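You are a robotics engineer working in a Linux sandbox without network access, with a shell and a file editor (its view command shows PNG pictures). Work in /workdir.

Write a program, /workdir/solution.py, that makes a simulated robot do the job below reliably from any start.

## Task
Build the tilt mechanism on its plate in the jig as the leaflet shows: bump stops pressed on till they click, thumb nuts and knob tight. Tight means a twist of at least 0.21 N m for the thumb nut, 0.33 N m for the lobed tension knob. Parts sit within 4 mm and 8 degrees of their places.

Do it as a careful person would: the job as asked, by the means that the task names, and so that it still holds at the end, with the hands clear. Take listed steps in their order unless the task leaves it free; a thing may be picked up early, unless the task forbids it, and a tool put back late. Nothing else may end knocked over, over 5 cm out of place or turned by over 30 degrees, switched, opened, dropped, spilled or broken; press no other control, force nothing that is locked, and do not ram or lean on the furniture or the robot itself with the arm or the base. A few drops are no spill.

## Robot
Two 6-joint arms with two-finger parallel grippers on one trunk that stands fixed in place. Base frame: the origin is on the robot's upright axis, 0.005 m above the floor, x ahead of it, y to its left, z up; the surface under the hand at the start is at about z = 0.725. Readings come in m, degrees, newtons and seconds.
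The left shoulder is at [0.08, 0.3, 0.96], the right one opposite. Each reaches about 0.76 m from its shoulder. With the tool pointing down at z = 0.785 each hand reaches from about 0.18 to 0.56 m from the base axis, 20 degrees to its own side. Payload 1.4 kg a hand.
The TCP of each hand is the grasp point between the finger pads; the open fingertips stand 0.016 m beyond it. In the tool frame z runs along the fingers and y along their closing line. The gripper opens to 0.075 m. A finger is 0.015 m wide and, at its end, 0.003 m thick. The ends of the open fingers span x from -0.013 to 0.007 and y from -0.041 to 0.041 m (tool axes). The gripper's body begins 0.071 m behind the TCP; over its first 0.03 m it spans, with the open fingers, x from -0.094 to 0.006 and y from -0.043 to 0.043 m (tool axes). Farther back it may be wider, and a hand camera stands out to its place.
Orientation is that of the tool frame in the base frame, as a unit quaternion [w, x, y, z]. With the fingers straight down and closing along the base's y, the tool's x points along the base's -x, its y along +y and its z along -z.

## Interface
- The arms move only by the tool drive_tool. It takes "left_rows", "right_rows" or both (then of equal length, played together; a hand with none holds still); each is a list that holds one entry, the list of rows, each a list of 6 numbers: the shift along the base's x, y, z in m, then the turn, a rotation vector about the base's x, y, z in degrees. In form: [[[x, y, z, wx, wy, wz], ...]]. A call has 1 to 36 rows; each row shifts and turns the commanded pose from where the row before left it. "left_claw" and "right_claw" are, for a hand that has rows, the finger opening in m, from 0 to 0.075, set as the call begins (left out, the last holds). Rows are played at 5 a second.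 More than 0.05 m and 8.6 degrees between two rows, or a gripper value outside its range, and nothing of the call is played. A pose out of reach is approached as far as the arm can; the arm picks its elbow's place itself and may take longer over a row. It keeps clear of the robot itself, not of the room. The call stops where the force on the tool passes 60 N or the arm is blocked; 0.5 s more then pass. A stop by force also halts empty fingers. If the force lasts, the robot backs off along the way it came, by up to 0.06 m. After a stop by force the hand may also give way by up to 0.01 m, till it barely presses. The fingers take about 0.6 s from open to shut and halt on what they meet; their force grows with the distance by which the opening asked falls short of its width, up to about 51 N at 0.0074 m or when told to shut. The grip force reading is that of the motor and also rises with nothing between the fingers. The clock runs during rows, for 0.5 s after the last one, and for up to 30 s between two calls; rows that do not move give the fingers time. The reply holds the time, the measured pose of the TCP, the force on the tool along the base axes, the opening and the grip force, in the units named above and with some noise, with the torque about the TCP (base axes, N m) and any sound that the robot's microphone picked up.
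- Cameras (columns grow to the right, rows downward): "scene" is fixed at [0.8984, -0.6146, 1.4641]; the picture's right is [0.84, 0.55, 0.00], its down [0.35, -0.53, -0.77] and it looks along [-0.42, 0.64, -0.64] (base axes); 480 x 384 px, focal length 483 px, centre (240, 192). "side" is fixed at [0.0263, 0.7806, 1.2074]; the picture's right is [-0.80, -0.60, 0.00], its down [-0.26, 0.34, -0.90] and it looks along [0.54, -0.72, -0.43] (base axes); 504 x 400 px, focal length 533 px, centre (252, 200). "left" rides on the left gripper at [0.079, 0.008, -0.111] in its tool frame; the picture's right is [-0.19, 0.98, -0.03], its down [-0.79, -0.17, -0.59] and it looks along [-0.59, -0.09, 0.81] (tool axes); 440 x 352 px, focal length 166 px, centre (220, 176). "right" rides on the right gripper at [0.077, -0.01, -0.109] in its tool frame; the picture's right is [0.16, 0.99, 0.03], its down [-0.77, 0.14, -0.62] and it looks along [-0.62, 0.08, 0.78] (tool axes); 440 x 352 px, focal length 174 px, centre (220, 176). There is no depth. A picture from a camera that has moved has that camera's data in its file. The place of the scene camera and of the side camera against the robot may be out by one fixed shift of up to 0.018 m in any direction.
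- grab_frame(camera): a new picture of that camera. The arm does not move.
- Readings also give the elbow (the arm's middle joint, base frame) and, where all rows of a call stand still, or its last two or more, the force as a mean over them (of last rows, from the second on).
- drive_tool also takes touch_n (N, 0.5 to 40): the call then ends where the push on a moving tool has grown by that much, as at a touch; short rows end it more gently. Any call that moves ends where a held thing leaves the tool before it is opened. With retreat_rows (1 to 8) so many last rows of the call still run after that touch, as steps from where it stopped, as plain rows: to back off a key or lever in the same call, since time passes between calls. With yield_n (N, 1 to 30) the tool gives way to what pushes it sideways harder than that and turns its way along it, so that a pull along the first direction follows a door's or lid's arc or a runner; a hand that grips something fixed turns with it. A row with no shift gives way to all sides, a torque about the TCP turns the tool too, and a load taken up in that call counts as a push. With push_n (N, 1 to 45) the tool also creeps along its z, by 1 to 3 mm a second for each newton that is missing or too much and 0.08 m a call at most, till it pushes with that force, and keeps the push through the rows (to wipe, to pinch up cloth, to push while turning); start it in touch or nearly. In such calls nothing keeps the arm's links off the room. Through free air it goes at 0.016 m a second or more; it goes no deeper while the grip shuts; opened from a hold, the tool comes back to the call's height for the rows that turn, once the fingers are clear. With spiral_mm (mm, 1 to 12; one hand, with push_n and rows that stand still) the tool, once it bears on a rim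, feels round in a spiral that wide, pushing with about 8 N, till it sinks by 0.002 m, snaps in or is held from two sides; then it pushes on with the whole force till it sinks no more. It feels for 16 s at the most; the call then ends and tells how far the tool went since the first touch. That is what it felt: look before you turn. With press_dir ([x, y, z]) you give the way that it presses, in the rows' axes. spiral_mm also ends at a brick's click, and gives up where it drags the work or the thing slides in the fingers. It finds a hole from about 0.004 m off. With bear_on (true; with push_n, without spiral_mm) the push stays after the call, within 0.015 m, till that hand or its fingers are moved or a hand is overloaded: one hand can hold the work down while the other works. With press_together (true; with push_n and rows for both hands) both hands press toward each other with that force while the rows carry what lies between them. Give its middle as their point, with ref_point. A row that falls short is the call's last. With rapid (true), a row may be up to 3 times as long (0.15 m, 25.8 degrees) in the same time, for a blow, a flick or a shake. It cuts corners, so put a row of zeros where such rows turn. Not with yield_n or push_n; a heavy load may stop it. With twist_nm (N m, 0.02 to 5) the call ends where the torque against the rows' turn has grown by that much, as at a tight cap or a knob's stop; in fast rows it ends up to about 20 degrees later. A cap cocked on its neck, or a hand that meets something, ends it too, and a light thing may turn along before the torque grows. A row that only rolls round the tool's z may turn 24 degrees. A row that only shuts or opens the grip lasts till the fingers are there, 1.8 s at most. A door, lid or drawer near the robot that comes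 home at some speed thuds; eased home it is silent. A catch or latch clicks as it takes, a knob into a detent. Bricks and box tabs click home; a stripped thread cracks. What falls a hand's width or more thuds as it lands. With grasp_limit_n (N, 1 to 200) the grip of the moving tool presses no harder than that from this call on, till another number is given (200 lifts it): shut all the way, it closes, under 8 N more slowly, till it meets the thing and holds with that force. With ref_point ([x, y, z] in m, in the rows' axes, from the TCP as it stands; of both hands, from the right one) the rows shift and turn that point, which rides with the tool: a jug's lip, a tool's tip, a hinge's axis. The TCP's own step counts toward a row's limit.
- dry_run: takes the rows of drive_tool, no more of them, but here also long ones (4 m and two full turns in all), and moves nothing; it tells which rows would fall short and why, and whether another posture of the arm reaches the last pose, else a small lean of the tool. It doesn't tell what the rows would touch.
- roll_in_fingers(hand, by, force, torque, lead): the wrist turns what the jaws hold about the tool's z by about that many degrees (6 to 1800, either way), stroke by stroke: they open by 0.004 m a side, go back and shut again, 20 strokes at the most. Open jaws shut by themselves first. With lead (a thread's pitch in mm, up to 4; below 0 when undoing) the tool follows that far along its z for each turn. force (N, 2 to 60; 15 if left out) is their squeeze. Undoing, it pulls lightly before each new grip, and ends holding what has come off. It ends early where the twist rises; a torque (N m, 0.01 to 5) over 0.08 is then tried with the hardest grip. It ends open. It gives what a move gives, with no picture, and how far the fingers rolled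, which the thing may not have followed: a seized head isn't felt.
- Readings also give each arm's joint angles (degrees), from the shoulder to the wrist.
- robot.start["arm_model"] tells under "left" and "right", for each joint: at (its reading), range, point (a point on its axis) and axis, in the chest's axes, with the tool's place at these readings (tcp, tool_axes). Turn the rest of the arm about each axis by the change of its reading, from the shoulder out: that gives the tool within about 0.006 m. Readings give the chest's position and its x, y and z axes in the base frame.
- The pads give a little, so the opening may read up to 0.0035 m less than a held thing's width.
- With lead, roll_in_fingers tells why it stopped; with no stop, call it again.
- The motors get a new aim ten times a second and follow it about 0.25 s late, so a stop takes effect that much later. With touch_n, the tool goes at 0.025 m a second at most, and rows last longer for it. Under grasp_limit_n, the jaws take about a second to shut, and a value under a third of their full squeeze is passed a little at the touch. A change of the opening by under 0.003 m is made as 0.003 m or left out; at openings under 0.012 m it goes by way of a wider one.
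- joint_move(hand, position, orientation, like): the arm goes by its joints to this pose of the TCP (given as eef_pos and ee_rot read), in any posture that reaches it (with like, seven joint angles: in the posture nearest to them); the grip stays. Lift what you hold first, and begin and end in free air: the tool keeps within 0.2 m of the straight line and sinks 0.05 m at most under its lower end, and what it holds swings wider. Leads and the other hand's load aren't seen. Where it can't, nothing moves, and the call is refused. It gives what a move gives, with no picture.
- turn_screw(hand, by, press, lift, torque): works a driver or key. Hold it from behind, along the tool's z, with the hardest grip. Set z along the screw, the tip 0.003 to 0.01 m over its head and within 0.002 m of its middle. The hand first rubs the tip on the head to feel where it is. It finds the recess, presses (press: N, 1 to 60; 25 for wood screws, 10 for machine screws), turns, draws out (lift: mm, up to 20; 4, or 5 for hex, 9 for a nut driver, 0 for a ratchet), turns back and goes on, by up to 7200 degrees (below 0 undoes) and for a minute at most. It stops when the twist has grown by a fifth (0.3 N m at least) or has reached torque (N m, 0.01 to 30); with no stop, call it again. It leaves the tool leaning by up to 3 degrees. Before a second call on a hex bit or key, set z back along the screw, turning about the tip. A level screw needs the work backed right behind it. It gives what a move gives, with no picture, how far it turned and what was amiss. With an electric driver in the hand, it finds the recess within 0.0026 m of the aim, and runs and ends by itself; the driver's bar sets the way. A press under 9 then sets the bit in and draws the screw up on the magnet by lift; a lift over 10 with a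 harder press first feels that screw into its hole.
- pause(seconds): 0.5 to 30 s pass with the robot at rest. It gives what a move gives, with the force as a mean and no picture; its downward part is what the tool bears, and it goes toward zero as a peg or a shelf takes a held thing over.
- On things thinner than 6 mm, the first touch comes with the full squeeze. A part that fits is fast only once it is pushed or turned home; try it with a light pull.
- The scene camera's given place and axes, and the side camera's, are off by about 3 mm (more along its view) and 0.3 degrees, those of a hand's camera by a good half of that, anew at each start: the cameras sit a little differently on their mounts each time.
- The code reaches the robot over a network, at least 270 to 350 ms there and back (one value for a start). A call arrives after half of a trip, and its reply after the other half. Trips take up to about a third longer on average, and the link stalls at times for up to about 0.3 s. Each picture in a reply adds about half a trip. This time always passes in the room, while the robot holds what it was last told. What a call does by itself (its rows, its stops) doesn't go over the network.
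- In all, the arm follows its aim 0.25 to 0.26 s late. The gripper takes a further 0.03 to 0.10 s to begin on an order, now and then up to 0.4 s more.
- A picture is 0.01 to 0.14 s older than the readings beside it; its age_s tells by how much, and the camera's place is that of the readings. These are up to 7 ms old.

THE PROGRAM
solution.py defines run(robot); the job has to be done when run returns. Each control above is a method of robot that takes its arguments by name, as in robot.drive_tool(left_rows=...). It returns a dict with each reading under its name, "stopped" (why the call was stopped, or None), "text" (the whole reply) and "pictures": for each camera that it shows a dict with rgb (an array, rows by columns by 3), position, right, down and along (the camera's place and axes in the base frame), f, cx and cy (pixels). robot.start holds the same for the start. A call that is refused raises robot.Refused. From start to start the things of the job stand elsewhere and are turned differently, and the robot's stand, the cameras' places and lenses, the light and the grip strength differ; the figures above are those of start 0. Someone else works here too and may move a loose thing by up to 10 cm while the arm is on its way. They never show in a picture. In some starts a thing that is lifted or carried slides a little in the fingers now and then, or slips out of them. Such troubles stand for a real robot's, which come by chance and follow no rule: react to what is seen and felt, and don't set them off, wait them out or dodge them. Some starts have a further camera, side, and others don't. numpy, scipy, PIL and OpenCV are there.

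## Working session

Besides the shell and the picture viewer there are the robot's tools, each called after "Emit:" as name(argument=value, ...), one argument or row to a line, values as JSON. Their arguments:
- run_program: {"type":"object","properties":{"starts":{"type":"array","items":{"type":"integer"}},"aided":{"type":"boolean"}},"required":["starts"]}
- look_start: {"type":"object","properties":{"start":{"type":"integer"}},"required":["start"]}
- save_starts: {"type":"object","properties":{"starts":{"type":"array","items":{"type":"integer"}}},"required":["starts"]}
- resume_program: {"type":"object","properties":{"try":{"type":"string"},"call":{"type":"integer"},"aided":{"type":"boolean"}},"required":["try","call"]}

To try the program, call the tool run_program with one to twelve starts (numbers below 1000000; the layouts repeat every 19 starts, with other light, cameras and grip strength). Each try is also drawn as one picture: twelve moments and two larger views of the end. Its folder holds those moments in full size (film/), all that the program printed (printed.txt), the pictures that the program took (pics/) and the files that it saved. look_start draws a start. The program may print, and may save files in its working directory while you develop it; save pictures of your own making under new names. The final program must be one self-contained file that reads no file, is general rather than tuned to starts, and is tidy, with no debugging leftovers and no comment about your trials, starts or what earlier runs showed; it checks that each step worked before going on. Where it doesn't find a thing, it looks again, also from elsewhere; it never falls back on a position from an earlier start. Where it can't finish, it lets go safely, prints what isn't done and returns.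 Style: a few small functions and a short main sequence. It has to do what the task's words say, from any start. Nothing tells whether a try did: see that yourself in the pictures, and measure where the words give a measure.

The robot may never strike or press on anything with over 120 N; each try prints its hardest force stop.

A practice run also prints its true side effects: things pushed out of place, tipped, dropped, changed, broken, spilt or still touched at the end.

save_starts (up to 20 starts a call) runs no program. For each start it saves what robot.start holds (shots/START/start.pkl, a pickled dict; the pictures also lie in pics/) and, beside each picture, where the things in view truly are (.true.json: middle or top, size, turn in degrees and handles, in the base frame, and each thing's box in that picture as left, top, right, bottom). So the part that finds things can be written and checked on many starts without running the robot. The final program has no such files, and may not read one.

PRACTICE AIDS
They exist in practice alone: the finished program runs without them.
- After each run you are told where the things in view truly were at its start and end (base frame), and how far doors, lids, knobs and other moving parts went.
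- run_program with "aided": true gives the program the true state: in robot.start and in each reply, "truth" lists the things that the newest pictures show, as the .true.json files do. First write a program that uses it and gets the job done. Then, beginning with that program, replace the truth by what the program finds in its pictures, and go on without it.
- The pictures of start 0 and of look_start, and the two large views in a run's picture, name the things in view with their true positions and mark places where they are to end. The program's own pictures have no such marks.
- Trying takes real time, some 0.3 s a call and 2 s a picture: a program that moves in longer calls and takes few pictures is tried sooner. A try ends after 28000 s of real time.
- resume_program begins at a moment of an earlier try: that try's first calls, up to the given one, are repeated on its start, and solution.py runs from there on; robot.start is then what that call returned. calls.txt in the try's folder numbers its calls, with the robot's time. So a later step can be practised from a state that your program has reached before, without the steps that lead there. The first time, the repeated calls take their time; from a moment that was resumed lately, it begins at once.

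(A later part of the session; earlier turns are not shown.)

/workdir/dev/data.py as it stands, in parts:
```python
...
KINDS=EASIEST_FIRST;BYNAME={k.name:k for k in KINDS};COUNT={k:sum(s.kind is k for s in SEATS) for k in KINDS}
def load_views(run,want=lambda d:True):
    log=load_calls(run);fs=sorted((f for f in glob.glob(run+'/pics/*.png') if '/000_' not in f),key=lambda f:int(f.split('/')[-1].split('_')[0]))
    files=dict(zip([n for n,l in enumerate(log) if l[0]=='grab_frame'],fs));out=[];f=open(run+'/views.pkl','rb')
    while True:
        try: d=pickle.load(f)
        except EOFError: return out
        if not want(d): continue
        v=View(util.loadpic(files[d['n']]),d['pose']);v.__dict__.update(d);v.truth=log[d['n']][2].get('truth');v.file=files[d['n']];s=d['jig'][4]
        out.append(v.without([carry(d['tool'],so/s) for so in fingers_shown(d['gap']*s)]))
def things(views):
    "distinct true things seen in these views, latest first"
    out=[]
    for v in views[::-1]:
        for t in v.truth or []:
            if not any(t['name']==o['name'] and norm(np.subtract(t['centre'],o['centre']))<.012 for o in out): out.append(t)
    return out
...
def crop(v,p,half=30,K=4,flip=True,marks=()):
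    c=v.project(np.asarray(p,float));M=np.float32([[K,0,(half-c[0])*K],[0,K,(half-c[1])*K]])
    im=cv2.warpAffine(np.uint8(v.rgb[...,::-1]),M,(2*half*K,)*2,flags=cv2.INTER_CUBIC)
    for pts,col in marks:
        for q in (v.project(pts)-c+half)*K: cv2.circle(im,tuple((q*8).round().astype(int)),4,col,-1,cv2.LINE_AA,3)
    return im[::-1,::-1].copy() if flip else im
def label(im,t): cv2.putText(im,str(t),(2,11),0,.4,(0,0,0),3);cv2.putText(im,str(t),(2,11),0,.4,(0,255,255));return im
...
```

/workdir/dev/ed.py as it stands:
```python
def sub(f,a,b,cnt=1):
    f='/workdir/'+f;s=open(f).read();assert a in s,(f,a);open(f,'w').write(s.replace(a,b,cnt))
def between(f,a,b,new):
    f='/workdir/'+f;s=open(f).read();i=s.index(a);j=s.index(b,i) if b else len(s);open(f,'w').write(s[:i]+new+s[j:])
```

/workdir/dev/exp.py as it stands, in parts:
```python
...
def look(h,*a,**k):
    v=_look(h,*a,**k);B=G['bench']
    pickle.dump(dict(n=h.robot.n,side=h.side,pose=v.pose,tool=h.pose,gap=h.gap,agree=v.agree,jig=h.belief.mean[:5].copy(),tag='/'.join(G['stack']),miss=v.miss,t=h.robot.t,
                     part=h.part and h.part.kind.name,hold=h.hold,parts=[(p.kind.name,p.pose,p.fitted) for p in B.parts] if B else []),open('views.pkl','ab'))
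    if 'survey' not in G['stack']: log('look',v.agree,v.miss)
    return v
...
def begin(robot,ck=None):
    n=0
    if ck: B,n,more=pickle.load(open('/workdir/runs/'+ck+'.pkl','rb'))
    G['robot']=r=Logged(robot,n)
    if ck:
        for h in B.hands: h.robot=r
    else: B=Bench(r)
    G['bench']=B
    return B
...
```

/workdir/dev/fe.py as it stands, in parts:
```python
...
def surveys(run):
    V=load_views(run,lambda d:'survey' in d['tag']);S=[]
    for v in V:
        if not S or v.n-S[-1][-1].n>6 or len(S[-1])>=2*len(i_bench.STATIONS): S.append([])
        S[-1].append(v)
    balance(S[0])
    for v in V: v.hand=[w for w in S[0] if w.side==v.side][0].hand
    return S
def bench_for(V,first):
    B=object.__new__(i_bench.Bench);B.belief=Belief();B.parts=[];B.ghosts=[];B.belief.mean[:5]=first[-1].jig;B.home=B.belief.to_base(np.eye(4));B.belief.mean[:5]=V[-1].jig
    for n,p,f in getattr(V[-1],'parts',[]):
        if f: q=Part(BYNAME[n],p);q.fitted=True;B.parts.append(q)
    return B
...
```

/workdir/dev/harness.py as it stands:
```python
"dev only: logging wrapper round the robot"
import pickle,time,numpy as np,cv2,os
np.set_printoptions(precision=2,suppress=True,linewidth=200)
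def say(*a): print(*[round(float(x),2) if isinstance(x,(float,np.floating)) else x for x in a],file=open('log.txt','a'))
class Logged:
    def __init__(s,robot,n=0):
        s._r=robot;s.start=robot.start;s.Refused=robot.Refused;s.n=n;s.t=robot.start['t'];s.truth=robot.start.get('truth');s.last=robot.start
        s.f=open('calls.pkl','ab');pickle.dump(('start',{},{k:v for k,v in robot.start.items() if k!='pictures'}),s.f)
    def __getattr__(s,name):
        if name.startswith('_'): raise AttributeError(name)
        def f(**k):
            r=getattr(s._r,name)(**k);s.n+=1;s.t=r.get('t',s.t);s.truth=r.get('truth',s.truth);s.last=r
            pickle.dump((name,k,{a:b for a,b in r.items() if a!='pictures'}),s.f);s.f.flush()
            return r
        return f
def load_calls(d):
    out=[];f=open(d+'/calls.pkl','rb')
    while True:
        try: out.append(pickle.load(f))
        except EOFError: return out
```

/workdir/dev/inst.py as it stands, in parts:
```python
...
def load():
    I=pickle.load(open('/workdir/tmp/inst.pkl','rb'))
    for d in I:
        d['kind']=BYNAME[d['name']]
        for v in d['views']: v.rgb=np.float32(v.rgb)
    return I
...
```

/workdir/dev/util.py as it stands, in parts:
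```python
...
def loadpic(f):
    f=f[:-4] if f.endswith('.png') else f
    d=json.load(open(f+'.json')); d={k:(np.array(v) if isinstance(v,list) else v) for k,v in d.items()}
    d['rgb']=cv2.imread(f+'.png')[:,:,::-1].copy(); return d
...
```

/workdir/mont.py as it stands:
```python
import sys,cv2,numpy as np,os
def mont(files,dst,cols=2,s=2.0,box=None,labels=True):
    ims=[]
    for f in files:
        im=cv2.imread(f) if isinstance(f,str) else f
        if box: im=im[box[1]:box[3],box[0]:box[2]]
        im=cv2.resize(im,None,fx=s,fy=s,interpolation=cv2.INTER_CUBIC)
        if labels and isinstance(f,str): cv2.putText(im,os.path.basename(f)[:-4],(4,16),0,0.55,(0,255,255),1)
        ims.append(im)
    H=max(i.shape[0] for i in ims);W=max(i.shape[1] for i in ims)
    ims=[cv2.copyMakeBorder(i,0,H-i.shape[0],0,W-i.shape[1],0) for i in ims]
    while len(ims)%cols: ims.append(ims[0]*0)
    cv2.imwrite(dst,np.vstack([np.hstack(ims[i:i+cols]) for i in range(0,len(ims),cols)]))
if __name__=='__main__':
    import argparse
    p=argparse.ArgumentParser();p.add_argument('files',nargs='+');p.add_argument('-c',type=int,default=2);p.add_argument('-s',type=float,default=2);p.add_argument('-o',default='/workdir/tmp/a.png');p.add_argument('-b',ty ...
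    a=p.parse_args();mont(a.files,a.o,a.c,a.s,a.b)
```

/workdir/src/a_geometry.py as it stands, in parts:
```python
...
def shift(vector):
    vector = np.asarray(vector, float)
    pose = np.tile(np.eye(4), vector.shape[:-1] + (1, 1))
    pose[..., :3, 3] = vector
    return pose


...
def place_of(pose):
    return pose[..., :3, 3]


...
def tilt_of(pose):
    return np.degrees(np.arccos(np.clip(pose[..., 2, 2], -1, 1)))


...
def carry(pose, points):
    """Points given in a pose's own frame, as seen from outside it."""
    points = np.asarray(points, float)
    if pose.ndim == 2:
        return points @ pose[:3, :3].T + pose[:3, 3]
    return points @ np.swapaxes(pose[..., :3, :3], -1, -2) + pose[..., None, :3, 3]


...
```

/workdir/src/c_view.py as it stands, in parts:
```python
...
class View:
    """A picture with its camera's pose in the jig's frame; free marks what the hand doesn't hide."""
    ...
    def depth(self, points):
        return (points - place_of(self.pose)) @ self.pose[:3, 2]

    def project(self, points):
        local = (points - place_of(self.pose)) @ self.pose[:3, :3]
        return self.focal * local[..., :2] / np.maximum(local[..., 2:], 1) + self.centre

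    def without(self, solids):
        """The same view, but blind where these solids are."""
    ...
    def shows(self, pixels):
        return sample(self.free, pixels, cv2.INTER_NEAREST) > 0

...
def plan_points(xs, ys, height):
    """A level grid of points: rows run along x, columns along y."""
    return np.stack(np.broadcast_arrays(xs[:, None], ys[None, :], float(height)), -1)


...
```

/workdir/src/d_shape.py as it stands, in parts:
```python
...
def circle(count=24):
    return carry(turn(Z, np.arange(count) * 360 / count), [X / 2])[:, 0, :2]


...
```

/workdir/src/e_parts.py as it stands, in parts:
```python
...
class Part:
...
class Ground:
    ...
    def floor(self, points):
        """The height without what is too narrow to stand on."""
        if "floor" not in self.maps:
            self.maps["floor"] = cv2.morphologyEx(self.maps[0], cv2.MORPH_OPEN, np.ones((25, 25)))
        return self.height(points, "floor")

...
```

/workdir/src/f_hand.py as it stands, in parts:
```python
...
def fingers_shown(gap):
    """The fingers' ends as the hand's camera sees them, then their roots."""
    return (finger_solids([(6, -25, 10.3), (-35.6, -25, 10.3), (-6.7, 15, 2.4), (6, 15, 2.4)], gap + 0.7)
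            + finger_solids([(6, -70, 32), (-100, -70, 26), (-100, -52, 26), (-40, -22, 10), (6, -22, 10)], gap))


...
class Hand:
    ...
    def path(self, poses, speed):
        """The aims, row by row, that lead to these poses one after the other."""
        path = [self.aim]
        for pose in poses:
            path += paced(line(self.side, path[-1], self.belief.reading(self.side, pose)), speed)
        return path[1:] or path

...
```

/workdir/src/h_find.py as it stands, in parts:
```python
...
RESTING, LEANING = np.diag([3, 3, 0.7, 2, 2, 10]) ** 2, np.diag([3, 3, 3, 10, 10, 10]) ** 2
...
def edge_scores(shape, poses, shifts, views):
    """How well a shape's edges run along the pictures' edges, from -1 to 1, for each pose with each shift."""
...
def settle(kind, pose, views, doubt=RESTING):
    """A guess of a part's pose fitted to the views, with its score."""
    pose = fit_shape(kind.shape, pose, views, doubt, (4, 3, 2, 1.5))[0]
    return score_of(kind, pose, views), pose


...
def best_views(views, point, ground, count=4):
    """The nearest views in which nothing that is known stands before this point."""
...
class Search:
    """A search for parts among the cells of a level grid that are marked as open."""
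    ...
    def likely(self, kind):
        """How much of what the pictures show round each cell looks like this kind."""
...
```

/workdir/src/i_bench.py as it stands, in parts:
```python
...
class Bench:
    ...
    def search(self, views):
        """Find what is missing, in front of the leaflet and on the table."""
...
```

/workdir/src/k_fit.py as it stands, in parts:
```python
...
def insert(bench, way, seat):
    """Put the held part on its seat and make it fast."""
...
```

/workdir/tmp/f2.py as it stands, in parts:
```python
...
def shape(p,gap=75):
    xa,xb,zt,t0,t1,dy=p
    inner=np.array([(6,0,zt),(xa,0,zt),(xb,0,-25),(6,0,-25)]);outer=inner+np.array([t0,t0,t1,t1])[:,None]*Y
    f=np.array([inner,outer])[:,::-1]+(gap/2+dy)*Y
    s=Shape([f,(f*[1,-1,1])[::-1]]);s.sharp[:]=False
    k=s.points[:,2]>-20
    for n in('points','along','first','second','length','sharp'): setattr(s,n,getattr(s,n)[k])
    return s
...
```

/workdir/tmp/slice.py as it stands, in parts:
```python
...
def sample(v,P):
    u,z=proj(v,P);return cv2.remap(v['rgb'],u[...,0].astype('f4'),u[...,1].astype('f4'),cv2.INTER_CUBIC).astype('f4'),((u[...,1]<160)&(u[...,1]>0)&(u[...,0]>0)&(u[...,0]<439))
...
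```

```bash
cd /workdir && python3 - <<'E'
import sys;sys.path.insert(0,'dev')
from data import *
run='runs/010_start0'
log=load_calls(run);print([n for n,l in enumerate(log) if l[0]=='grab_frame'][:8],len(log))
f=open(run+'/views.pkl','rb');o=[]
while True:
    try:d=pickle.load(f);o.append((d['n'],d['tag']))
    except EOFError:break
print(o[:4],o[22:30],o[-3:],list(d))
print(len(glob.glob(run+'/pics/*.png')),sum(l[0]=='grab_frame' for l in log))
E
grep -h "< fit" runs/013_*/log.txt | awk '{$1="";$2="";print}' | sed -E 's/ +/ /g' | sort -k3,3 | cut -c1-110 | awk '{print}' | head -100
```

```text
[3, 5, 7, 9, 11, 13, 15, 17] 140
[(3, 'survey'), (5, 'survey'), (7, 'survey'), (9, 'survey')] [(48, 'survey'), (50, 'survey'), (53, 'bump stop'), (55, 'spacer sleeve'), (58, 'bump stop'), (60, 'spacer sleeve'), (62, 'spacer sleeve'), (64, 'spacer sleeve')] [(135, 'survey2'), (137, 'survey2'), (139, 'survey2')] ['n', 'side', 'pose', 'tool', 'gap', 'agree', 'jig', 'tag', 'miss', 't', 'part', 'hold']
0 64
 < fit (bush[-30. 4. 15.] t0 h0 s0.61 [-0.42 -2.57 3.96 -1.56 0.92 0.96])
 < fit (bush[-30. 4. 15.] t0 h0 s0.63 [-0.41 -3.3 4.83 -4.05 0.25 0.19])
 < fit (bush[-30. 4. 15.] t0 h180 s0.54 [ 0.37 -3.2 0.54 -8.65 -1.52 0.77])
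 < fit (bush[-30. 4. 15.] t0 h180 s0.58 [-0.36 -3.03 4.68 -0.89 2.38 -0.17])
 < fit (bush[30. 4. 15.] t0 h180 s0.26 [ 0.93 1.26 -0.9 3.54 2.73 -1.57])
 < fit (bush[30. 4. 15.] t0 h180 s0.60 [-2.45 0.37 1.83 -0.11 2.21 -0.92])
 < fit (bush[30. 4. 15.] t0 h180 s0.62 [-2.42 0.8 3.12 0.86 2.11 0.71])
 < fit (bush[30. 4. 15.] t0 h180 s0.64 [-2.03 0.25 2.39 0.06 0.22 0.19])
 < fit (bush[30. 4. 15.] t0 h180 s0.73 [-1.09 0.11 3.23 0.4 0.2 0.19])
 < fit (cover[ 0. 4. 49.] t0 h0 s0.72 [ 0.05 0.73 0.29 -0.1 -0.11 -0.49])
 < fit (cover[ 0. 4. 49.] t0 h0 s0.72 [ 0.88 0.87 0.07 -0. -0.07 0.04])
 < fit (cover[ 0. 4. 49.] t0 h0 s0.75 [ 0.65 0.36 -0. -0.2 -0.42 0.03])
 < fit (cover[ 0. 4. 49.] t0 h0 s0.77 [ 0.62 0.71 -0.53 -0.21 -0.02 -0.01])
 < fit (nut[-28. 88. 44.5] t0 h-118 s0.57 [ 0.23 -0.08 0.73 -0.06 -1.2 2.52])
 < fit (nut[-28. 88. 44.5] t0 h-175 s0.61 [1.27 1.88 1.07 1.68 0.54 2.46])
 < fit (nut[28. 88. 44.5] t0 h-128 s0.64 [ 0.07 -0.69 3.59 -0.37 -1.18 -2.38])
 < fit (nut[28. 88. 44.5] t0 h107 s0.68 [-0.26 -0.05 0.43 -1.66 1.06 -0.06])
 < fit (nut[28. 88. 44.5] t0 h131 s0.65 [ 0.02 -1.7 1.65 -2.55 -0.65 0.28])
 < fit (nut[28. 88. 44.5] t0 h179 s0.54 [ 0.88 -0.55 -0.32 -1.1 -1.96 -3.96])
 < fit (pin[ 0. 4. 19.5] t9 h0 s0.44 [ 0.73 -0.75 -2.23 -0.74 1.83 -1.03])
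 < fit (pin[ 0. 4. 19.5] t9 h0 s0.44 [-0.48 0.36 1.12 5.08 3.14 -1.03])
 < fit (pin[ 0. 4. 19.5] t9 h0 s0.46 [-0.39 0.36 1.71 0.57 -0.01 0.23])
 < fit (pin[ 0. 4. 19.5] t9 h0 s0.55 [ 0.69 -0.57 -3.78 0.51 -6.99 1.27])
 < fit (rod[47. 44.2 20.5] t0 h0 s0.61 [ 0.61 -0.34 1.71 0.76 0.56 0.14])
 < fit (rod[47. 44.2 20.5] t0 h0 s0.61 [ 1.19 -0.17 0.78 -0.87 -0.29 -0.19])
 < fit (rod[47. 44.2 20.5] t0 h0 s0.69 [ 2.11 -0.27 1.21 0.24 -0.16 -0.02])
 < fit (sleeve[ 28. -80. 19.] t0 h-105 s0.35 [-0.5 -1.14 0.7 -1.94 -0.75 1.08])
 < fit (sleeve[ 28. -80. 19.] t0 h-15 s0.36 [ 0.6 0.23 0.18 -0.13 0.02 -0.1 ])
 < fit (sleeve[ 28. -80. 19.] t0 h150 s0.35 [ 0. -0.17 1. -1.17 0.26 0.32])
 < fit (sleeve[ 28. -80. 19.] t0 h165 s0.44 [ 0.39 0. 1.56 1.1 -0.47 0.15])
 < fit (sleeve[ 28. -80. 19.] t0 h165 s0.52 [ 0.5 0.07 0.5 1.46 -0.25 0.38])
 < fit (sleeve[ 28. -80. 19.] t0 h180 s0.30 [-0.28 0.97 0.28 0.66 0.23 1.36])
 < fit (sleeve[ 28. -80. 19.] t0 h180 s0.43 [ 0.06 -0.03 2.04 2.02 -0.42 0.41])
 < fit (sleeve[-28. -80. 19.] t0 h-120 s0.56 [-0.2 0.58 1.29 0.16 -0.51 0.17])
 < fit (sleeve[-28. -80. 19.] t0 h-15 s0.30 [ 0.43 -0.47 -0.13 -0.69 0.53 -0.16])
 < fit (sleeve[-28. -80. 19.] t0 h-15 s0.48 [-0.25 -0.03 0.53 -1.63 0.6 -0.35])
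 < fit (sleeve[-28. -80. 19.] t0 h-30 s0.35 [-0.78 -0.35 -1.37 0.56 0.25 3.3 ])
 < fit (sleeve[-28. -80. 19.] t0 h135 s0.44 [ 0.32 0.18 0.18 -0.34 0.36 0.77])
 < fit (sleeve[-28. -80. 19.] t0 h15 s0.24 [-0.11 -1.06 1.12 -2.91 -1.43 -1.06])
 < fit (sleeve[-28. -80. 19.] t0 h150 s0.37 [ 0.14 -0.41 -0.35 0.05 0.39 -0.28])
 < fit (sleeve[-28. 88. 19.] t0 h-105 s0.43 [-0.84 -0.21 1.4 -1.58 1.13 0.57])
 < fit (sleeve[-28. 88. 19.] t0 h15 s0.37 [ 0.09 0.93 2.86 -0.79 -0.61 -0.44])
 < fit (sleeve[-28. 88. 19.] t0 h15 s0.40 [ 0.54 1.94 3.97 -1.36 0.49 0.11])
 < fit (sleeve[-28. 88. 19.] t0 h15 s0.47 [-0.38 -0.96 2.24 -3.64 1.19 0.38])
 < fit (sleeve[-28. 88. 19.] t0 h45 s0.55 [-0.03 0.08 1.94 -0.4 -0.69 0.48])
 < fit (sleeve[-28. 88. 19.] t0 h60 s0.26 [-0.93 0.79 1.69 4.97 0.21 -1.15])
 < fit (sleeve[28. 88. 19.] t0 h-150 s0.36 [ 0.18 0.03 1.47 -0.36 -0.52 0.12])
 < fit (sleeve[28. 88. 19.] t0 h-150 s0.39 [-0.34 -0.27 3.17 -2.69 2.82 -0.43])
 < fit (sleeve[28. 88. 19.] t0 h0 s0.53 [ 0.67 -0.03 1.45 -0.38 -0.34 -1.84])
 < fit (sleeve[28. 88. 19.] t0 h150 s0.44 [-0.46 1. -0. 1.67 0.87 -1. ])
 < fit (sleeve[28. 88. 19.] t0 h45 s0.41 [-0.04 0.21 0.66 -0.72 0.74 1.23])
 < fit (spring[ 0. 32. 11.3] t0 h-45 s0.48 [ 1.54 -0.44 -1.04 -0.76 -4.91 6.27])
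 < fit (spring[ 0. 32. 11.3] t0 h150 s0.45 [-0.05 0.75 0.65 1.14 -4.42 0.46])
 < fit (spring[ 0. 32. 11.3] t0 h30 s0.51 [ 0.22 0.36 2.68 5.61 -3.23 0.53])
 < fit (stop[ 30. -32. 14.5] t0 h-15 s0.63 [-0.32 0.04 0.95 -2.58 3.39 -0.61])
 < fit (stop[ 30. -32. 14.5] t0 h-60 s0.23 [-1.89 -0.24 0.68 2.31 10.97 0.46])
 < fit (stop[ 30. -32. 14.5] t0 h120 s0.32 [-1.75 -0.17 2.07 -1.83 3.69 -1.36])
 < fit (stop[ 30. -32. 14.5] t0 h120 s0.33 [-0.71 -0.02 0.76 -0.88 1.47 0.37])
 < fit (stop[ 30. -32. 14.5] t0 h45 s0.38 [-0.38 -0.03 0.26 -0.34 3.21 0.88])
 < fit (stop[-30. -32. 14.5] t0 h-135 s0.55 [-0.26 -0.44 1.28 -0.52 1.16 -1.74])
 < fit (stop[-30. -32. 14.5] t0 h-30 s0.44 [-0.57 0.36 0.8 0.44 0.74 -0.98])
 < fit (stop[-30. -32. 14.5] t0 h-75 s0.51 [ 0.18 0.14 -0.96 1.7 -1.34 5.06])
 < fit (stop[-30. -32. 14.5] t0 h105 s0.65 [-0.08 -0.12 1.31 -0.83 0.07 0.35])
 < fit (stop[-30. -32. 14.5] t0 h165 s0.62 [-0.26 -0.06 -0.86 0.51 -0.6 0.29])
```

```bash
cd /workdir && cat tmp/pl.py dev/ed.py; ls tmp | head -80 | tr '\n' ' '
```

```text
import sys;sys.path[:0]=['/workdir/dev','/workdir/src']
import exp
from exp import *
from dry import Dry
exp.log=lambda *a:None
def chain(B,part,seat):
    out=[];t=time.time()
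    for _ in range(6):
        way,last=plan(B.hands,B.ground(part),part,seat)
        if not way.hand: out.append('NONE');break
        T=way.goal@inv(inv(way.grasp)@part.pose)
        out.append('%s c%.1f w%.0f l%.0f>%.0f t%.0f'%(way.hand.side[0],way.cost,way.width,lean_of(way.grasp)*-np.sign(way.grasp[2,0]+1e-9),lean_of(T)*-np.sign(T[2,0]+1e-9),tilt_of(way.goal)))
        part.pose=way.goal
        if last and seat: part.fitted=True;break
        rests=shift([*part.middle[:2],BARE.floor(part.middle)])@part.kind.rests
        part.pose=rests[np.argmax(rests[:,:3,2]@part.pose[:3,2]+.5*rests[:,:3,0]@part.pose[:3,0])] if not part.kind.reversible else rests[np.argmax(abs(rests[:,:3,2]@part.pose[:3,2]))]
        if not seat and not(in_lane(part) or part.kind.round and 20<tilt_of(part.pose)<160): break
    else: out.append('LOOP')
    return out,time.time()-t
def job(B,i,part,seat):
    s=short(part);b=place_of(B.belief.to_base(shift(part.middle)))[:2].round();o,t=chain(B,part,seat)
    if len(o)>2 or o[-1] in('NONE','LOOP') or float(o[-1].split()[1][1:])>8: print(i,bool(seat),s,b,o)
    return len(o)
if __name__=='__main__':
    D=pickle.load(open(f'/workdir/tmp/parts_survey.pkl','rb'))
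    for i in list(D)[int(sys.argv[1])::2]:
        B=Bench(Dry(i));j,L=D[i];B.belief.mean[:5]=j;B.parts=[Part(BYNAME[n],p) for n,p in L];t=time.time()
        N=sum(job(B,i,p,None) for p in sorted(B.parts,key=lambda p:abs(p.pose[2,2])<.5) if in_lane(p) or p.kind.round and 20<tilt_of(p.pose)<160);M=0
        J=B.belief.to_base(np.eye(4));B.belief.mean[:2]=398,0
        for p in B.parts:
            if in_lane(p): p.pose=shift([-26,0,0])@p.pose
            elif BARE.floor(p.middle)<0: p.pose=B.belief.to_jig(J)@p.pose
        for seat in SEATS:
            room=carry(seat.pose,seat.kind.shape.points)[:,:2]
            for p in B.parts:
                if not p.fitted and p.kind is not seat.kind and norm(carry(p.pose,p.kind.shape.points)[:,None,:2]-room,axis=-1).min()<8: M+=job(B,i,p,None)
            loose=[p for p in B.parts if p.kind is seat.kind and not p.fitted]
            if loose: p=min(loose,key=lambda p:norm(p.middle-place_of(seat.pose)));M+=job(B,i,p,seat);p.fitted=True
        print(i,'moves',N,M,'cpu %.0f'%(time.time()-t))
def sub(f,a,b,cnt=1):
    f='/workdir/'+f;s=open(f).read();assert a in s,(f,a);open(f,'w').write(s.replace(a,b,cnt))
def between(f,a,b,new):
    f='/workdir/'+f;s=open(f).read();i=s.index(a);j=s.index(b,i) if b else len(s);open(f,'w').write(s[:i]+new+s[j:])
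H_046_left.npy H_048_left.npy H_050_left.npy H_053_left.npy H_055_left.npy H_057_left.npy H_060_left.npy H_062_left.npy H_064_left.npy H_071_right.npy H_073_right.npy H_076_right.npy H_078_right.npy H_081_right.npy H_083_right.npy a.png all_scene0.png all_scene1.png all_side0.png all_side1.png arm.py arm2.py b.png ba2.py bk.py bk2.py bk3.py body.pkl body.py body2.py c.png c1.py col.py cover.png d1.py d2.py d3.py d4.py d5.py dry.txt dry_start0 dry_start1 dry_start18 dry_start26 dry_start3 dry_start4 dry_start9 f1.py f2.py fit_bump.pkl fit_cover.pkl fit_knob.pkl fit_lever.pkl fit_pivot.pkl fit_saddle.pkl fit_small.pkl fit_spacer.pkl fit_tension spring.pkl fit_thrust.pkl fit_thumb.pkl give.py knob.png lay.py lever.png m.py m2.py mk.py mos.py o0 o1 o1.py o1.txt o2.txt obs.pkl ortho.py p1.py parts_survey.pkl parts_survey2.pkl pl.py q.py 
```

```bash
cd /workdir && for d in runs/01*; do echo -n "$(basename $d):$(ls $d/pics 2>/dev/null | wc -l) "; done; echo; ls -la runs/010_start0 runs/010_start0/pics | head -30; sed -n 1,30p dev/util.py
```

```text
010_start0:0 010_start10:0 010_start13:0 010_start14:0 010_start16:0 010_start18:0 010_start3:0 010_start4:0 010_start5:0 010_start7:0 010_start8:0 010_start9:0 011_start0:0 011_start1:0 011_start10:0 011_start18:0 011_start4:0 011_start5:0 011_start7:0 012_start0:8 012_start1:8 012_start2:8 012_start3:8 012_start4:8 012_start5:8 013_start0:174 013_start10:306 013_start18:370 013_start21:300 013_start25:282 013_start27:254 013_start3:362 013_start30:722 013_start4:322 013_start7:278 014_start7:10 
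runs/010_start0:
total 2012
drwxr-xr-x  2 agent agent    4096 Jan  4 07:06 .
drwxr-xr-x 57 agent agent    4096 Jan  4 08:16 ..
-rw-r--r--  1 agent agent  484888 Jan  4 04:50 calls.pkl
-rw-r--r--  1 agent agent    3031 Jan  1  1970 calls.txt
-rw-r--r--  1 agent agent 1496111 Jan  1  1970 film.png
-rw-r--r--  1 agent agent    1418 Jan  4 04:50 log.txt
-rw-r--r--  1 agent agent       0 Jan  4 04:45 printed.txt
-rw-r--r--  1 agent agent    1273 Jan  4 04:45 solution.py
-rw-r--r--  1 agent agent   49910 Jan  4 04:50 views.pkl
import json,numpy as np,cv2,pickle
np.set_printoptions(precision=4,suppress=True,linewidth=170)
def loadpic(f):
    f=f[:-4] if f.endswith('.png') else f
    d=json.load(open(f+'.json')); d={k:(np.array(v) if isinstance(v,list) else v) for k,v in d.items()}
    d['rgb']=cv2.imread(f+'.png')[:,:,::-1].copy(); return d
def ray(p,u,v):
    d=p['along']+p['right']*(u-p['cx'])/p['f']+p['down']*(v-p['cy'])/p['f']; return d/np.linalg.norm(d)
def tri(obs):
    A=np.zeros((3,3));b=np.zeros(3)
    for p,u,v in obs:
        d=ray(p,u,v);M=np.eye(3)-np.outer(d,d);A+=M;b+=M@p['position']
    return np.linalg.solve(A,b)
def onz(p,u,v,z):
    d=ray(p,u,v);return p['position']+d*(z-p['position'][2])/d[2]
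import glob
def truth(i):
    seen={}
    for f in glob.glob(f'/workdir/shots/{i}/pics/*.true.json'):
        for t in json.load(open(f))['things']: seen[(t['name'],tuple(t['centre']))]=t
    return list(seen.values())
def true_board(i):
    "rough board frame from the truth: origin, yaw, scale"
    T={t['name']:t for t in truth(i)}
    s=(T['mechanism cover']['size'][0]+T['height lever rod']['size'][1])/(0.190+0.1776)
    yaw=np.radians(T['height lever rod']['yaw']+90); c,sn=np.cos(yaw),np.sin(yaw); R=np.array([[c,-sn,0],[sn,c,0],[0,0,1]])
    o=np.array(T['height lever rod']['centre'])-R@np.array([0.035,0.342,0.0185])*s
    return o,R,sls: cannot access 'runs/010_start0/pics': No such file or directory
```

```bash
cd /workdir && python3 - <<'E'
import sys;sys.path.insert(0,'dev')
from data import *
from ed import *
for run in glob.glob('runs/013_*'):
    log=load_calls(run);fs=sorted((f for f in glob.glob(run+'/pics/*.png') if '/000_' not in f),key=lambda f:int(f.split('/')[-1].split('_')[0]))
    files=dict(zip([n for n,l in enumerate(log) if l[0]=='grab_frame'],fs));f=open(run+'/views.pkl','rb');o=[]
    while True:
        try:d=pickle.load(f)
        except EOFError:break
        p=util.loadpic(files[d['n']]);d['pic']=dict(f=p['f'],cx=p['cx'],cy=p['cy'],rgb=cv2.imencode('.png',p['rgb'])[1]);o.append(d)
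    g=open(run+'/views.pkl','wb')
    for d in o: pickle.dump(d,g)
    g.close()
between('dev/data.py','def load_views','def things','''def load_views(run,want=lambda d:True):
    out=[];f=open(run+'/views.pkl','rb')
    while True:
        try: d=pickle.load(f)
        except EOFError: return out
        if not want(d): continue
        p=d.pop('pic');v=View(dict(p,rgb=cv2.imdecode(p['rgb'],1)),d['pose']);v.truth=None;v.__dict__.update(d);s=d['jig'][4]
        out.append(v.without([carry(d['tool'],so/s) for so in fingers_shown(d['gap']*s)]))
''')
sub('dev/exp.py',"part=h.part and h.part.kind.name,","truth=h.robot.last.get('truth'),pic=dict(f=v.focal,cx=v.centre[0]+.5,cy=v.centre[1]+.5,rgb=cv2.imencode('.png',v.pixels)[1]),part=h.part and h.part.kind.name,")
E
cp -r src old/src_013
ls -la runs/013_start3/views.pkl; time python3 dev/fe.py '013_*'
```

```text
-rw-r--r-- 1 agent agent 41606917 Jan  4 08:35 runs/013_start3/views.pkl
013_start0@54 17s rod:53|; pin:52|; cover:79|; knob:85|25; disc:88|; spring:48|; stop:64,64|; nut:79,78,77,75|34; spring:41|26; bush:40|30MISSING; sleeve:61,59,57,52|52
013_start0@206 20s rod:56|; pin:43|; cover:78|; knob:84|28; disc:85|; spring:66|15; stop:73,65|; nut:80,78,71,71|38; spring:57|22; bush:48,45|28; sleeve:70,66,66,58|37
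013_start10@54 21s rod:57|; pin:49|; cover:81|; knob:82|28; disc:84|; spring:54|27; stop:77,72|; nut:82,76,74,64|27; spring:40|21; bush:55|30MISSING; sleeve:68,63,63,63|34
013_start10@213 23s rod:59|; pin:39|; cover:84|; knob:86|20; disc:79|; spring:66|; stop:78,77|; nut:81,81,77,76|39; spring:47|26; bush:60,50|30; sleeve:77,76,68,64|45
013_start18@54 22s rod:44|; pin:53|; cover:77|; knob:90|26; disc:77|; spring:66|21; stop:75,72|20; nut:84,79,76,75|38; spring:55|; bush:63,52|28; sleeve:71,63,59,48|41
013_start18@246 25s rod:59|; pin:44|; cover:77|15; knob:88|30; disc:74|; spring:78|; stop:80,80|; nut:83,79,74|41MISSING; spring:51|41; bush:60,45|30; sleeve:70,64,63,45|44
013_start21@54 18s rod:53|; pin:47|; cover:74|; knob:86|24; disc:84|; spring:70|18; stop:75,67|; nut:77,71,68,53|35; spring:56|16; bush:59,59|26; sleeve:67,66,63,65|57
013_start21@262 23s rod:51|; pin:33|; cover:73|; knob:76|25; disc:86|; spring:72|; stop:76,75|; nut:80,76,72,70|39; spring:52|19; bush:60,40|23; sleeve:72,69,65,64|42
013_start25@54 18s rod:48|; pin:44|; cover:75|; knob:85|30; disc:87|; spring:62|; stop:74,71|; nut:82,78,75,73|29; spring:56|; bush:49,47|20; sleeve:77,73,69,62|37
013_start25@262 18s rod:59|; pin:37|; cover:81|; knob:90|23; disc:84|; spring:71|; stop:75,69|; nut:83,82,80,77|42; spring:64|16; bush:53,47|24; sleeve:75,73,72,70|36
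013_start27@54 17s rod:48|; pin:51|; cover:80|; knob:89|28; disc:86|; spring:68|; stop:71,54|; nut:83,82,80,79|31; spring:43|13; bush:51,40|25; sleeve:59,57,56,52|34
013_start27@167 21s rod:40|; pin:39|; cover:83|; knob:86|28; disc:86|; spring:72|; stop:76,73|27; nut:83,82,80,78|26; spring:40|24; bush:53,48|31; sleeve:67,64,50,48|41
013_start3@54 18s rod:52|; pin:41|; cover:81|; knob:90|25; disc:82|; spring:63|30; stop:79,72|12; nut:84,76,76,70|23; spring:45|23; bush:56,53|21; sleeve:69,69,64,61|34
013_start3@198 16s rod:52|; pin:38|; cover:76|; knob:70|26; disc:83|; spring:61|; stop:77,74|; nut:82,80,78,76|34; spring:33|15; bush:59,53|23; sleeve:72,71,71,65|42
013_start30@54 19s rod:53|; pin:44|; cover:|16MISSING; knob:88|34; disc:79|; spring:65|22; stop:68,68|33; nut:81,79,78,77|43; spring:55|; bush:53,47|26; sleeve:68,63,60,60|50
013_start30@179 19s rod:55|; pin:40|; cover:|31MISSING; knob:89|32; disc:87|; spring:76|; stop:81,70|19; nut:82,80,77,77|40; spring:59|; bush:60,38|29; sleeve:80,69,65,62|43
013_start4@54 26s rod:37|; pin:46|; cover:79|; knob:85|27; disc:86|; spring:66|; stop:76,73|25; nut:81,79,76,68|26; spring:48|29; bush:54,51|28; sleeve:71,69,66,58|47
013_start4@210 26s rod:51|; pin:43|; cover:81|; knob:83|31; disc:83|; spring:72|; stop:76,70|; nut:81,78,75,74|32; spring:50|41; bush:56,50|27; sleeve:72,69,68,64|43
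013_start7@54 19s rod:53|; pin:37|; cover:80|; knob:82|20; disc:79|; spring:77|29; stop:72,55|; nut:84,83,83,81|26; spring:40|26; bush:56,53|26; sleeve:70,69,38|35MISSING
013_start7@245 20s rod:49|; pin:45|; cover:78|; knob:84|23; disc:78|; spring:69|; stop:76,73|; nut:84,82,79,78|38; spring:41|; bush:64,55|28; sleeve:78,70,58,56|36
real	3m31.772s
user	6m46.771s
sys	0m5.517s
```

```bash
cd /workdir && cat > dev/om.py <<'E'
"om.py RUN:k ... : plan mosaic of the k-th survey with the parts that were found after it"
import sys;sys.path.insert(0,'/workdir/dev')
from fe import *
def mosaic(V,px=.9):
    xs,ys=np.arange(400,-300,-px),np.arange(560,-560,-px);P=plan_points(xs,ys,0);P[...,2]=BARE.floor(P)+4
    best=np.full(P.shape[:2],1e9);im=np.zeros(P.shape,np.uint8)
    for v in V:
        q=v.project(P);d=np.where(v.shows(q)&(v.depth(P)>40),norm(P-place_of(v.pose),axis=-1),2e9);m=d<best;best[m]=d[m];im[m]=sample(v.pixels,q[m])[...,::-1]
    return im,lambda p:(int((560-p[1])/px),int((400-p[0])/px))
if __name__=='__main__':
    ims=[]
    for a in sys.argv[1:]:
        run,k=a.split(':');run='/workdir/runs/'+run;V=surveys(run)[int(k)];im,at=mosaic(V,float(os.environ.get('PX',1.2)))
        nx=load_views(run,lambda d:V[-1].n<d['n']<V[-1].n+12)
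        for n,p,f in (nx[0].parts if nx else []):
            m=Part(BYNAME[n],p).middle;cv2.circle(im,at(m),16,(0,255,0) if f else (255,0,255),1);cv2.putText(im,n.split()[-1][:3],np.add(at(m),(14,-10)),0,.35,(0,0,200))
        ims.append(label(im,a))
    mont(ims,'/workdir/tmp/a.png',min(2,len(ims)),1)
E
python3 dev/om.py 013_start0:0 013_start10:0 013_start18:1 013_start7:0
```

```text
(no output)
```

View /workdir/tmp/a.png

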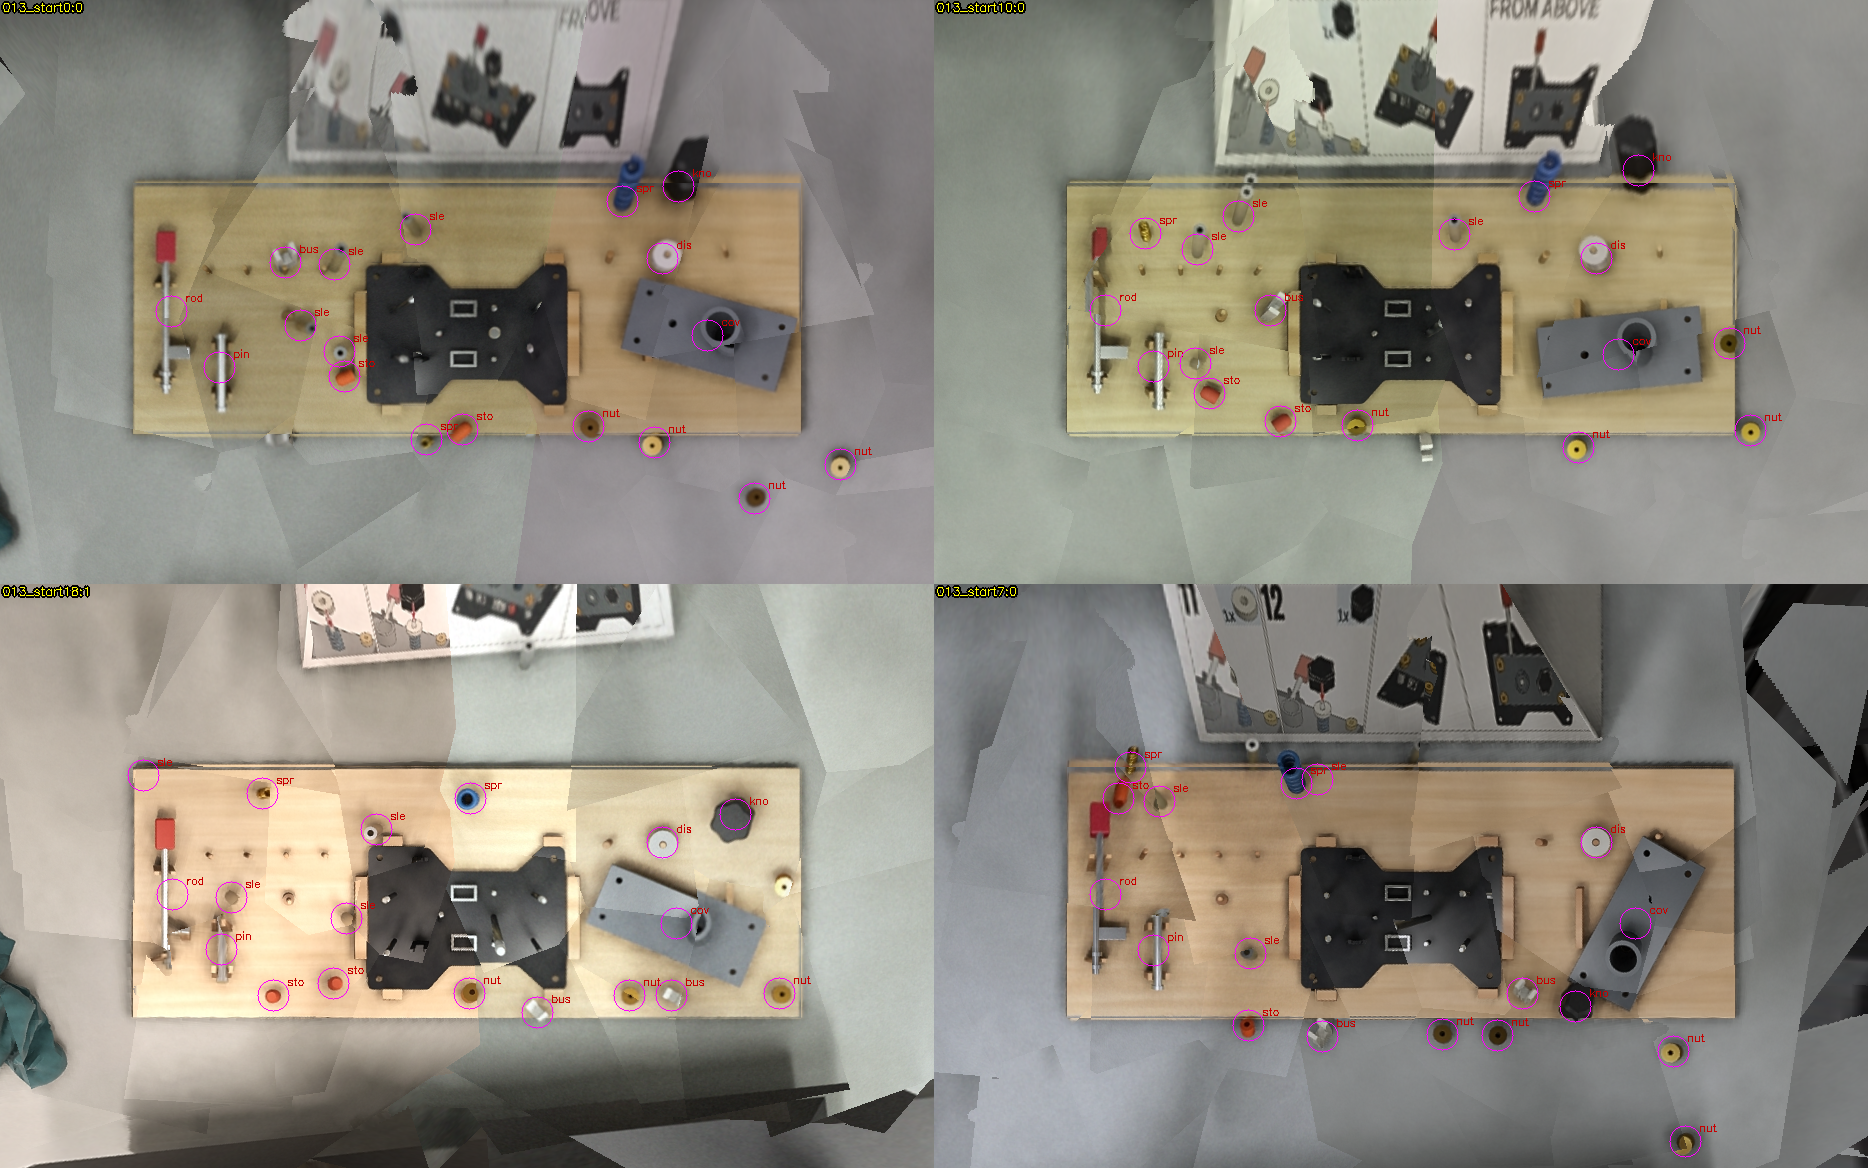

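```bash
cd /workdir && cat > dev/cu.py <<'E'
"cu.py RUN:k:x,y,z[:half] ... : nearest survey views of a point"
import sys;sys.path.insert(0,'/workdir/dev')
from fe import *
ims=[];N=int(os.environ.get('N',5))
for a in sys.argv[1:]:
    run,k,p,*h=a.split(':');V=surveys('/workdir/runs/'+run)[int(k)];p=np.array(eval(p),float);h=int(h[0]) if h else 30
    W=best_views(V,p,BARE,N)
    for v in (W+W[-1:]*N)[:N]: ims.append(label(crop(v,p,h,120//h),'%s %d d%.0f'%(run[4:],v.n,norm(place_of(v.pose)-p))))
mont(ims,'/workdir/tmp/a.png',N,1)
E
python3 dev/cu.py 013_start0:0:-126,227,-3 013_start10:0:-137,-30,-3 013_start18:1:305,-68,3 013_start7:0:195,178,3 013_start7:0:195,-16,3 013_start30:0:0,-270,10:120
```

```text
(no output)
```

View /workdir/tmp/a.png

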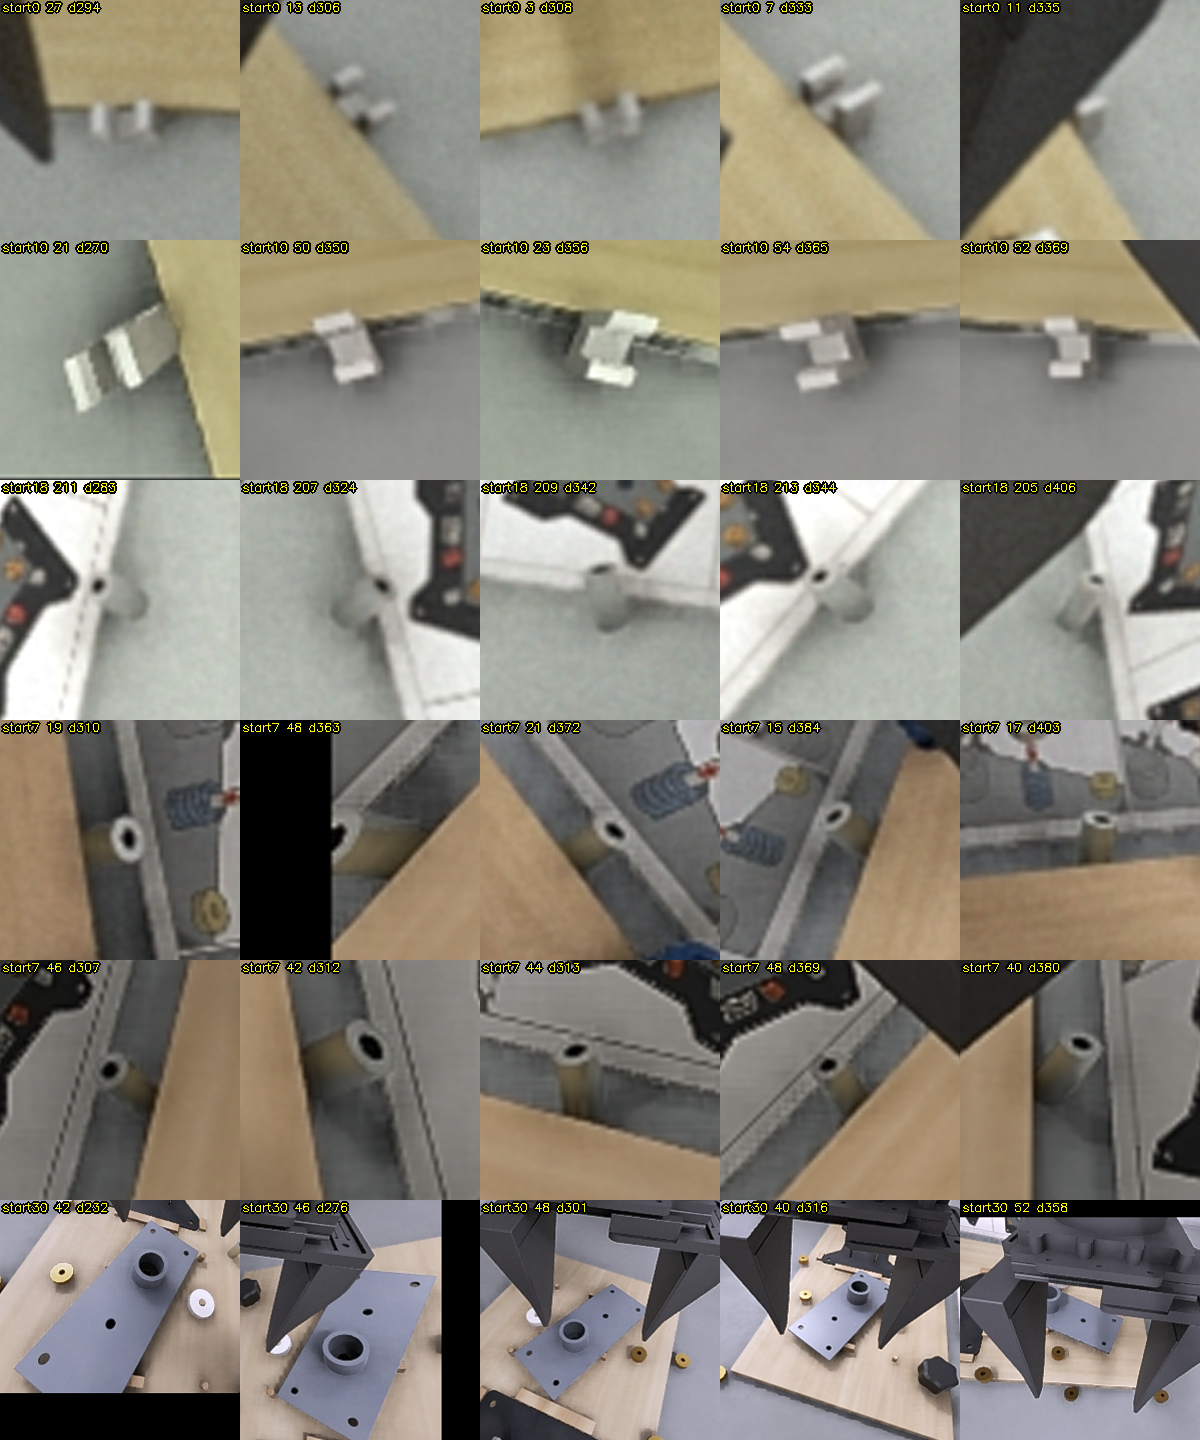

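```bash
cd /workdir && cat > tmp/f3.py <<'E'
import sys;sys.path.insert(0,'/workdir/dev')
from fe import *
C=[('013_start0',0,BUSH,(-126,227)),('013_start10',0,BUSH,(-137,-30)),('013_start18',1,SLEEVE,(305,-68)),('013_start18',1,NUT,(38,-380)),('013_start7',0,SLEEVE,(195,178)),('013_start7',0,SLEEVE,(195,-16)),('013_start30',0,COVER,(0,-265)),('013_start30',1,COVER,(0,-265))]
class Stop(Exception): pass
for run,k,kind,p in C:
    S=surveys('runs/'+run);V=S[k];B=bench_for(V,S[0]);G=[]
    def find(s,*a): G.append(s);raise Stop
    f=Search.find;Search.find=find
    try: B.search(V)
    except Stop: s=G[0]
    Search.find=f
    L=s.likely(kind);near=norm(s.cells[...,:2]-p,axis=-1)<(10 if kind is not COVER else 30)
    P=np.r_[p,BARE.floor(np.array([*p,0.]))];W=best_views(V,P+10*Z,BARE)
    st=np.arange(-12,13,2.)*(3 if kind is COVER else 1);sh=plan_points(st,st,0).reshape(-1,3);sc=edge_scores(kind.shape,shift(P)@kind.rests,sh,W);i,j=np.unravel_index(sc.argmax(),sc.shape)
    g=shift(P+sh[j])@kind.rests[i];r=settle(kind,g,W);r2=settle(kind,g,W,LEANING);m=Part(kind,r[1]).middle
    near=norm(s.cells[...,:2]-m[:2],axis=-1)<(5 if kind is not COVER else 30)
    col=[np.r_[c[near[sh_]].mean(0),co[near[sh_]].mean(),w[near[sh_]].mean()] for sh_,c,co,w in s.seen if near[sh_].any()];col=sorted(col,key=lambda c:-c[4])[:4]
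    print(run,kind.name,'likely %.2f top %.2f'%(L[near].max(),L.max()),'grid %.2f'%sc.max(),'settled %.2f'%r[0],m.round(),'t%.0f'%tilt_of(r[1]),'lean %.2f t%.0f'%(r2[0],tilt_of(r2[1])),*col)
E
python3 tmp/f3.py
```

```text
013_start0 saddle bush likely 0.88 top 0.91 grid 0.24 settled 0.31 [-128.  222.   -1.] t1 lean 0.31 t1 [ 0.03  0.01 -0.11  0.56  0.21] [ 0.03  0.02 -0.22  0.56  0.17] [ 0.04  0.04 -0.24  0.52  0.17] [ 0.06  0.06 -0.29  0.64  0.12]
013_start10 saddle bush likely 0.90 top 0.91 grid 0.27 settled 0.32 [-138.  -29.   -2.] t4 lean 0.39 t16 [0.03 0.02 0.01 0.34 0.29] [0.02 0.01 0.24 0.72 0.1 ] [0.02 0.01 0.04 0.64 0.1 ] [ 0.03  0.03 -0.06  0.72  0.09]
013_start18 spacer sleeve likely 0.85 top 0.94 grid 0.41 settled 0.42 [307. -70.   3.] t1 lean 0.24 t8 [ 0.01  0.02 -0.3   0.45  0.22] [ 0.01  0.03 -0.45  0.42  0.13] [ 0.01  0.03 -0.51  0.4   0.11] [ 0.01  0.02 -0.37  0.41  0.1 ]
013_start18 thumb nut likely 0.38 top 0.91 grid 0.74 settled 0.76 [  42. -380.    6.] t3 lean 0.75 t4 [0.06 0.17 0.06 0.52 0.25] [0.05 0.1  0.15 0.57 0.24] [0.06 0.13 0.12 0.42 0.23] [ 0.39  1.11 -1.05  0.76  0.21]
013_start7 spacer sleeve likely 0.73 top 0.93 grid 0.29 settled 0.35 [188. 177.   3.] t0 lean 0.33 t1 [ 0.15  0.35 -0.79  0.26  0.17] [ 0.16  0.33 -0.65  0.17  0.09] [ 0.17  0.34 -0.72  0.31  0.08] [ 0.15  0.31 -0.8   0.22  0.07]
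013_start7 spacer sleeve likely 0.87 top 0.93 grid 0.28 settled 0.35 [189. -13.   3.] t0 lean 0.33 t0 [ 0.11  0.27 -1.05  0.34  0.17] [ 0.13  0.27 -0.94  0.31  0.16] [ 0.1   0.26 -0.93  0.22  0.16] [ 0.13  0.27 -0.8   0.3   0.08]
013_start30 mechanism cover likely 0.45 top 0.57 grid 0.65 settled 0.80 [   6. -243.   27.] t0 lean 0.80 t0 [-0.04 -0.08 -0.54  0.03  0.58] [-0.03 -0.07 -0.29  0.08  0.45] [-0.03 -0.07 -0.61  0.17  0.32] [-0.03 -0.08 -0.45  0.21  0.22]
013_start30 mechanism cover likely 0.35 top 0.60 grid 0.77 settled 0.83 [   6. -242.   28.] t0 lean 0.83 t0 [-0.02 -0.06 -0.48  0.07  0.47] [-0.03 -0.08 -0.29  0.16  0.19] [-0.01 -0.04 -0.11  0.24  0.18] [-0.03 -0.07 -0.61  0.23  0.17]
```

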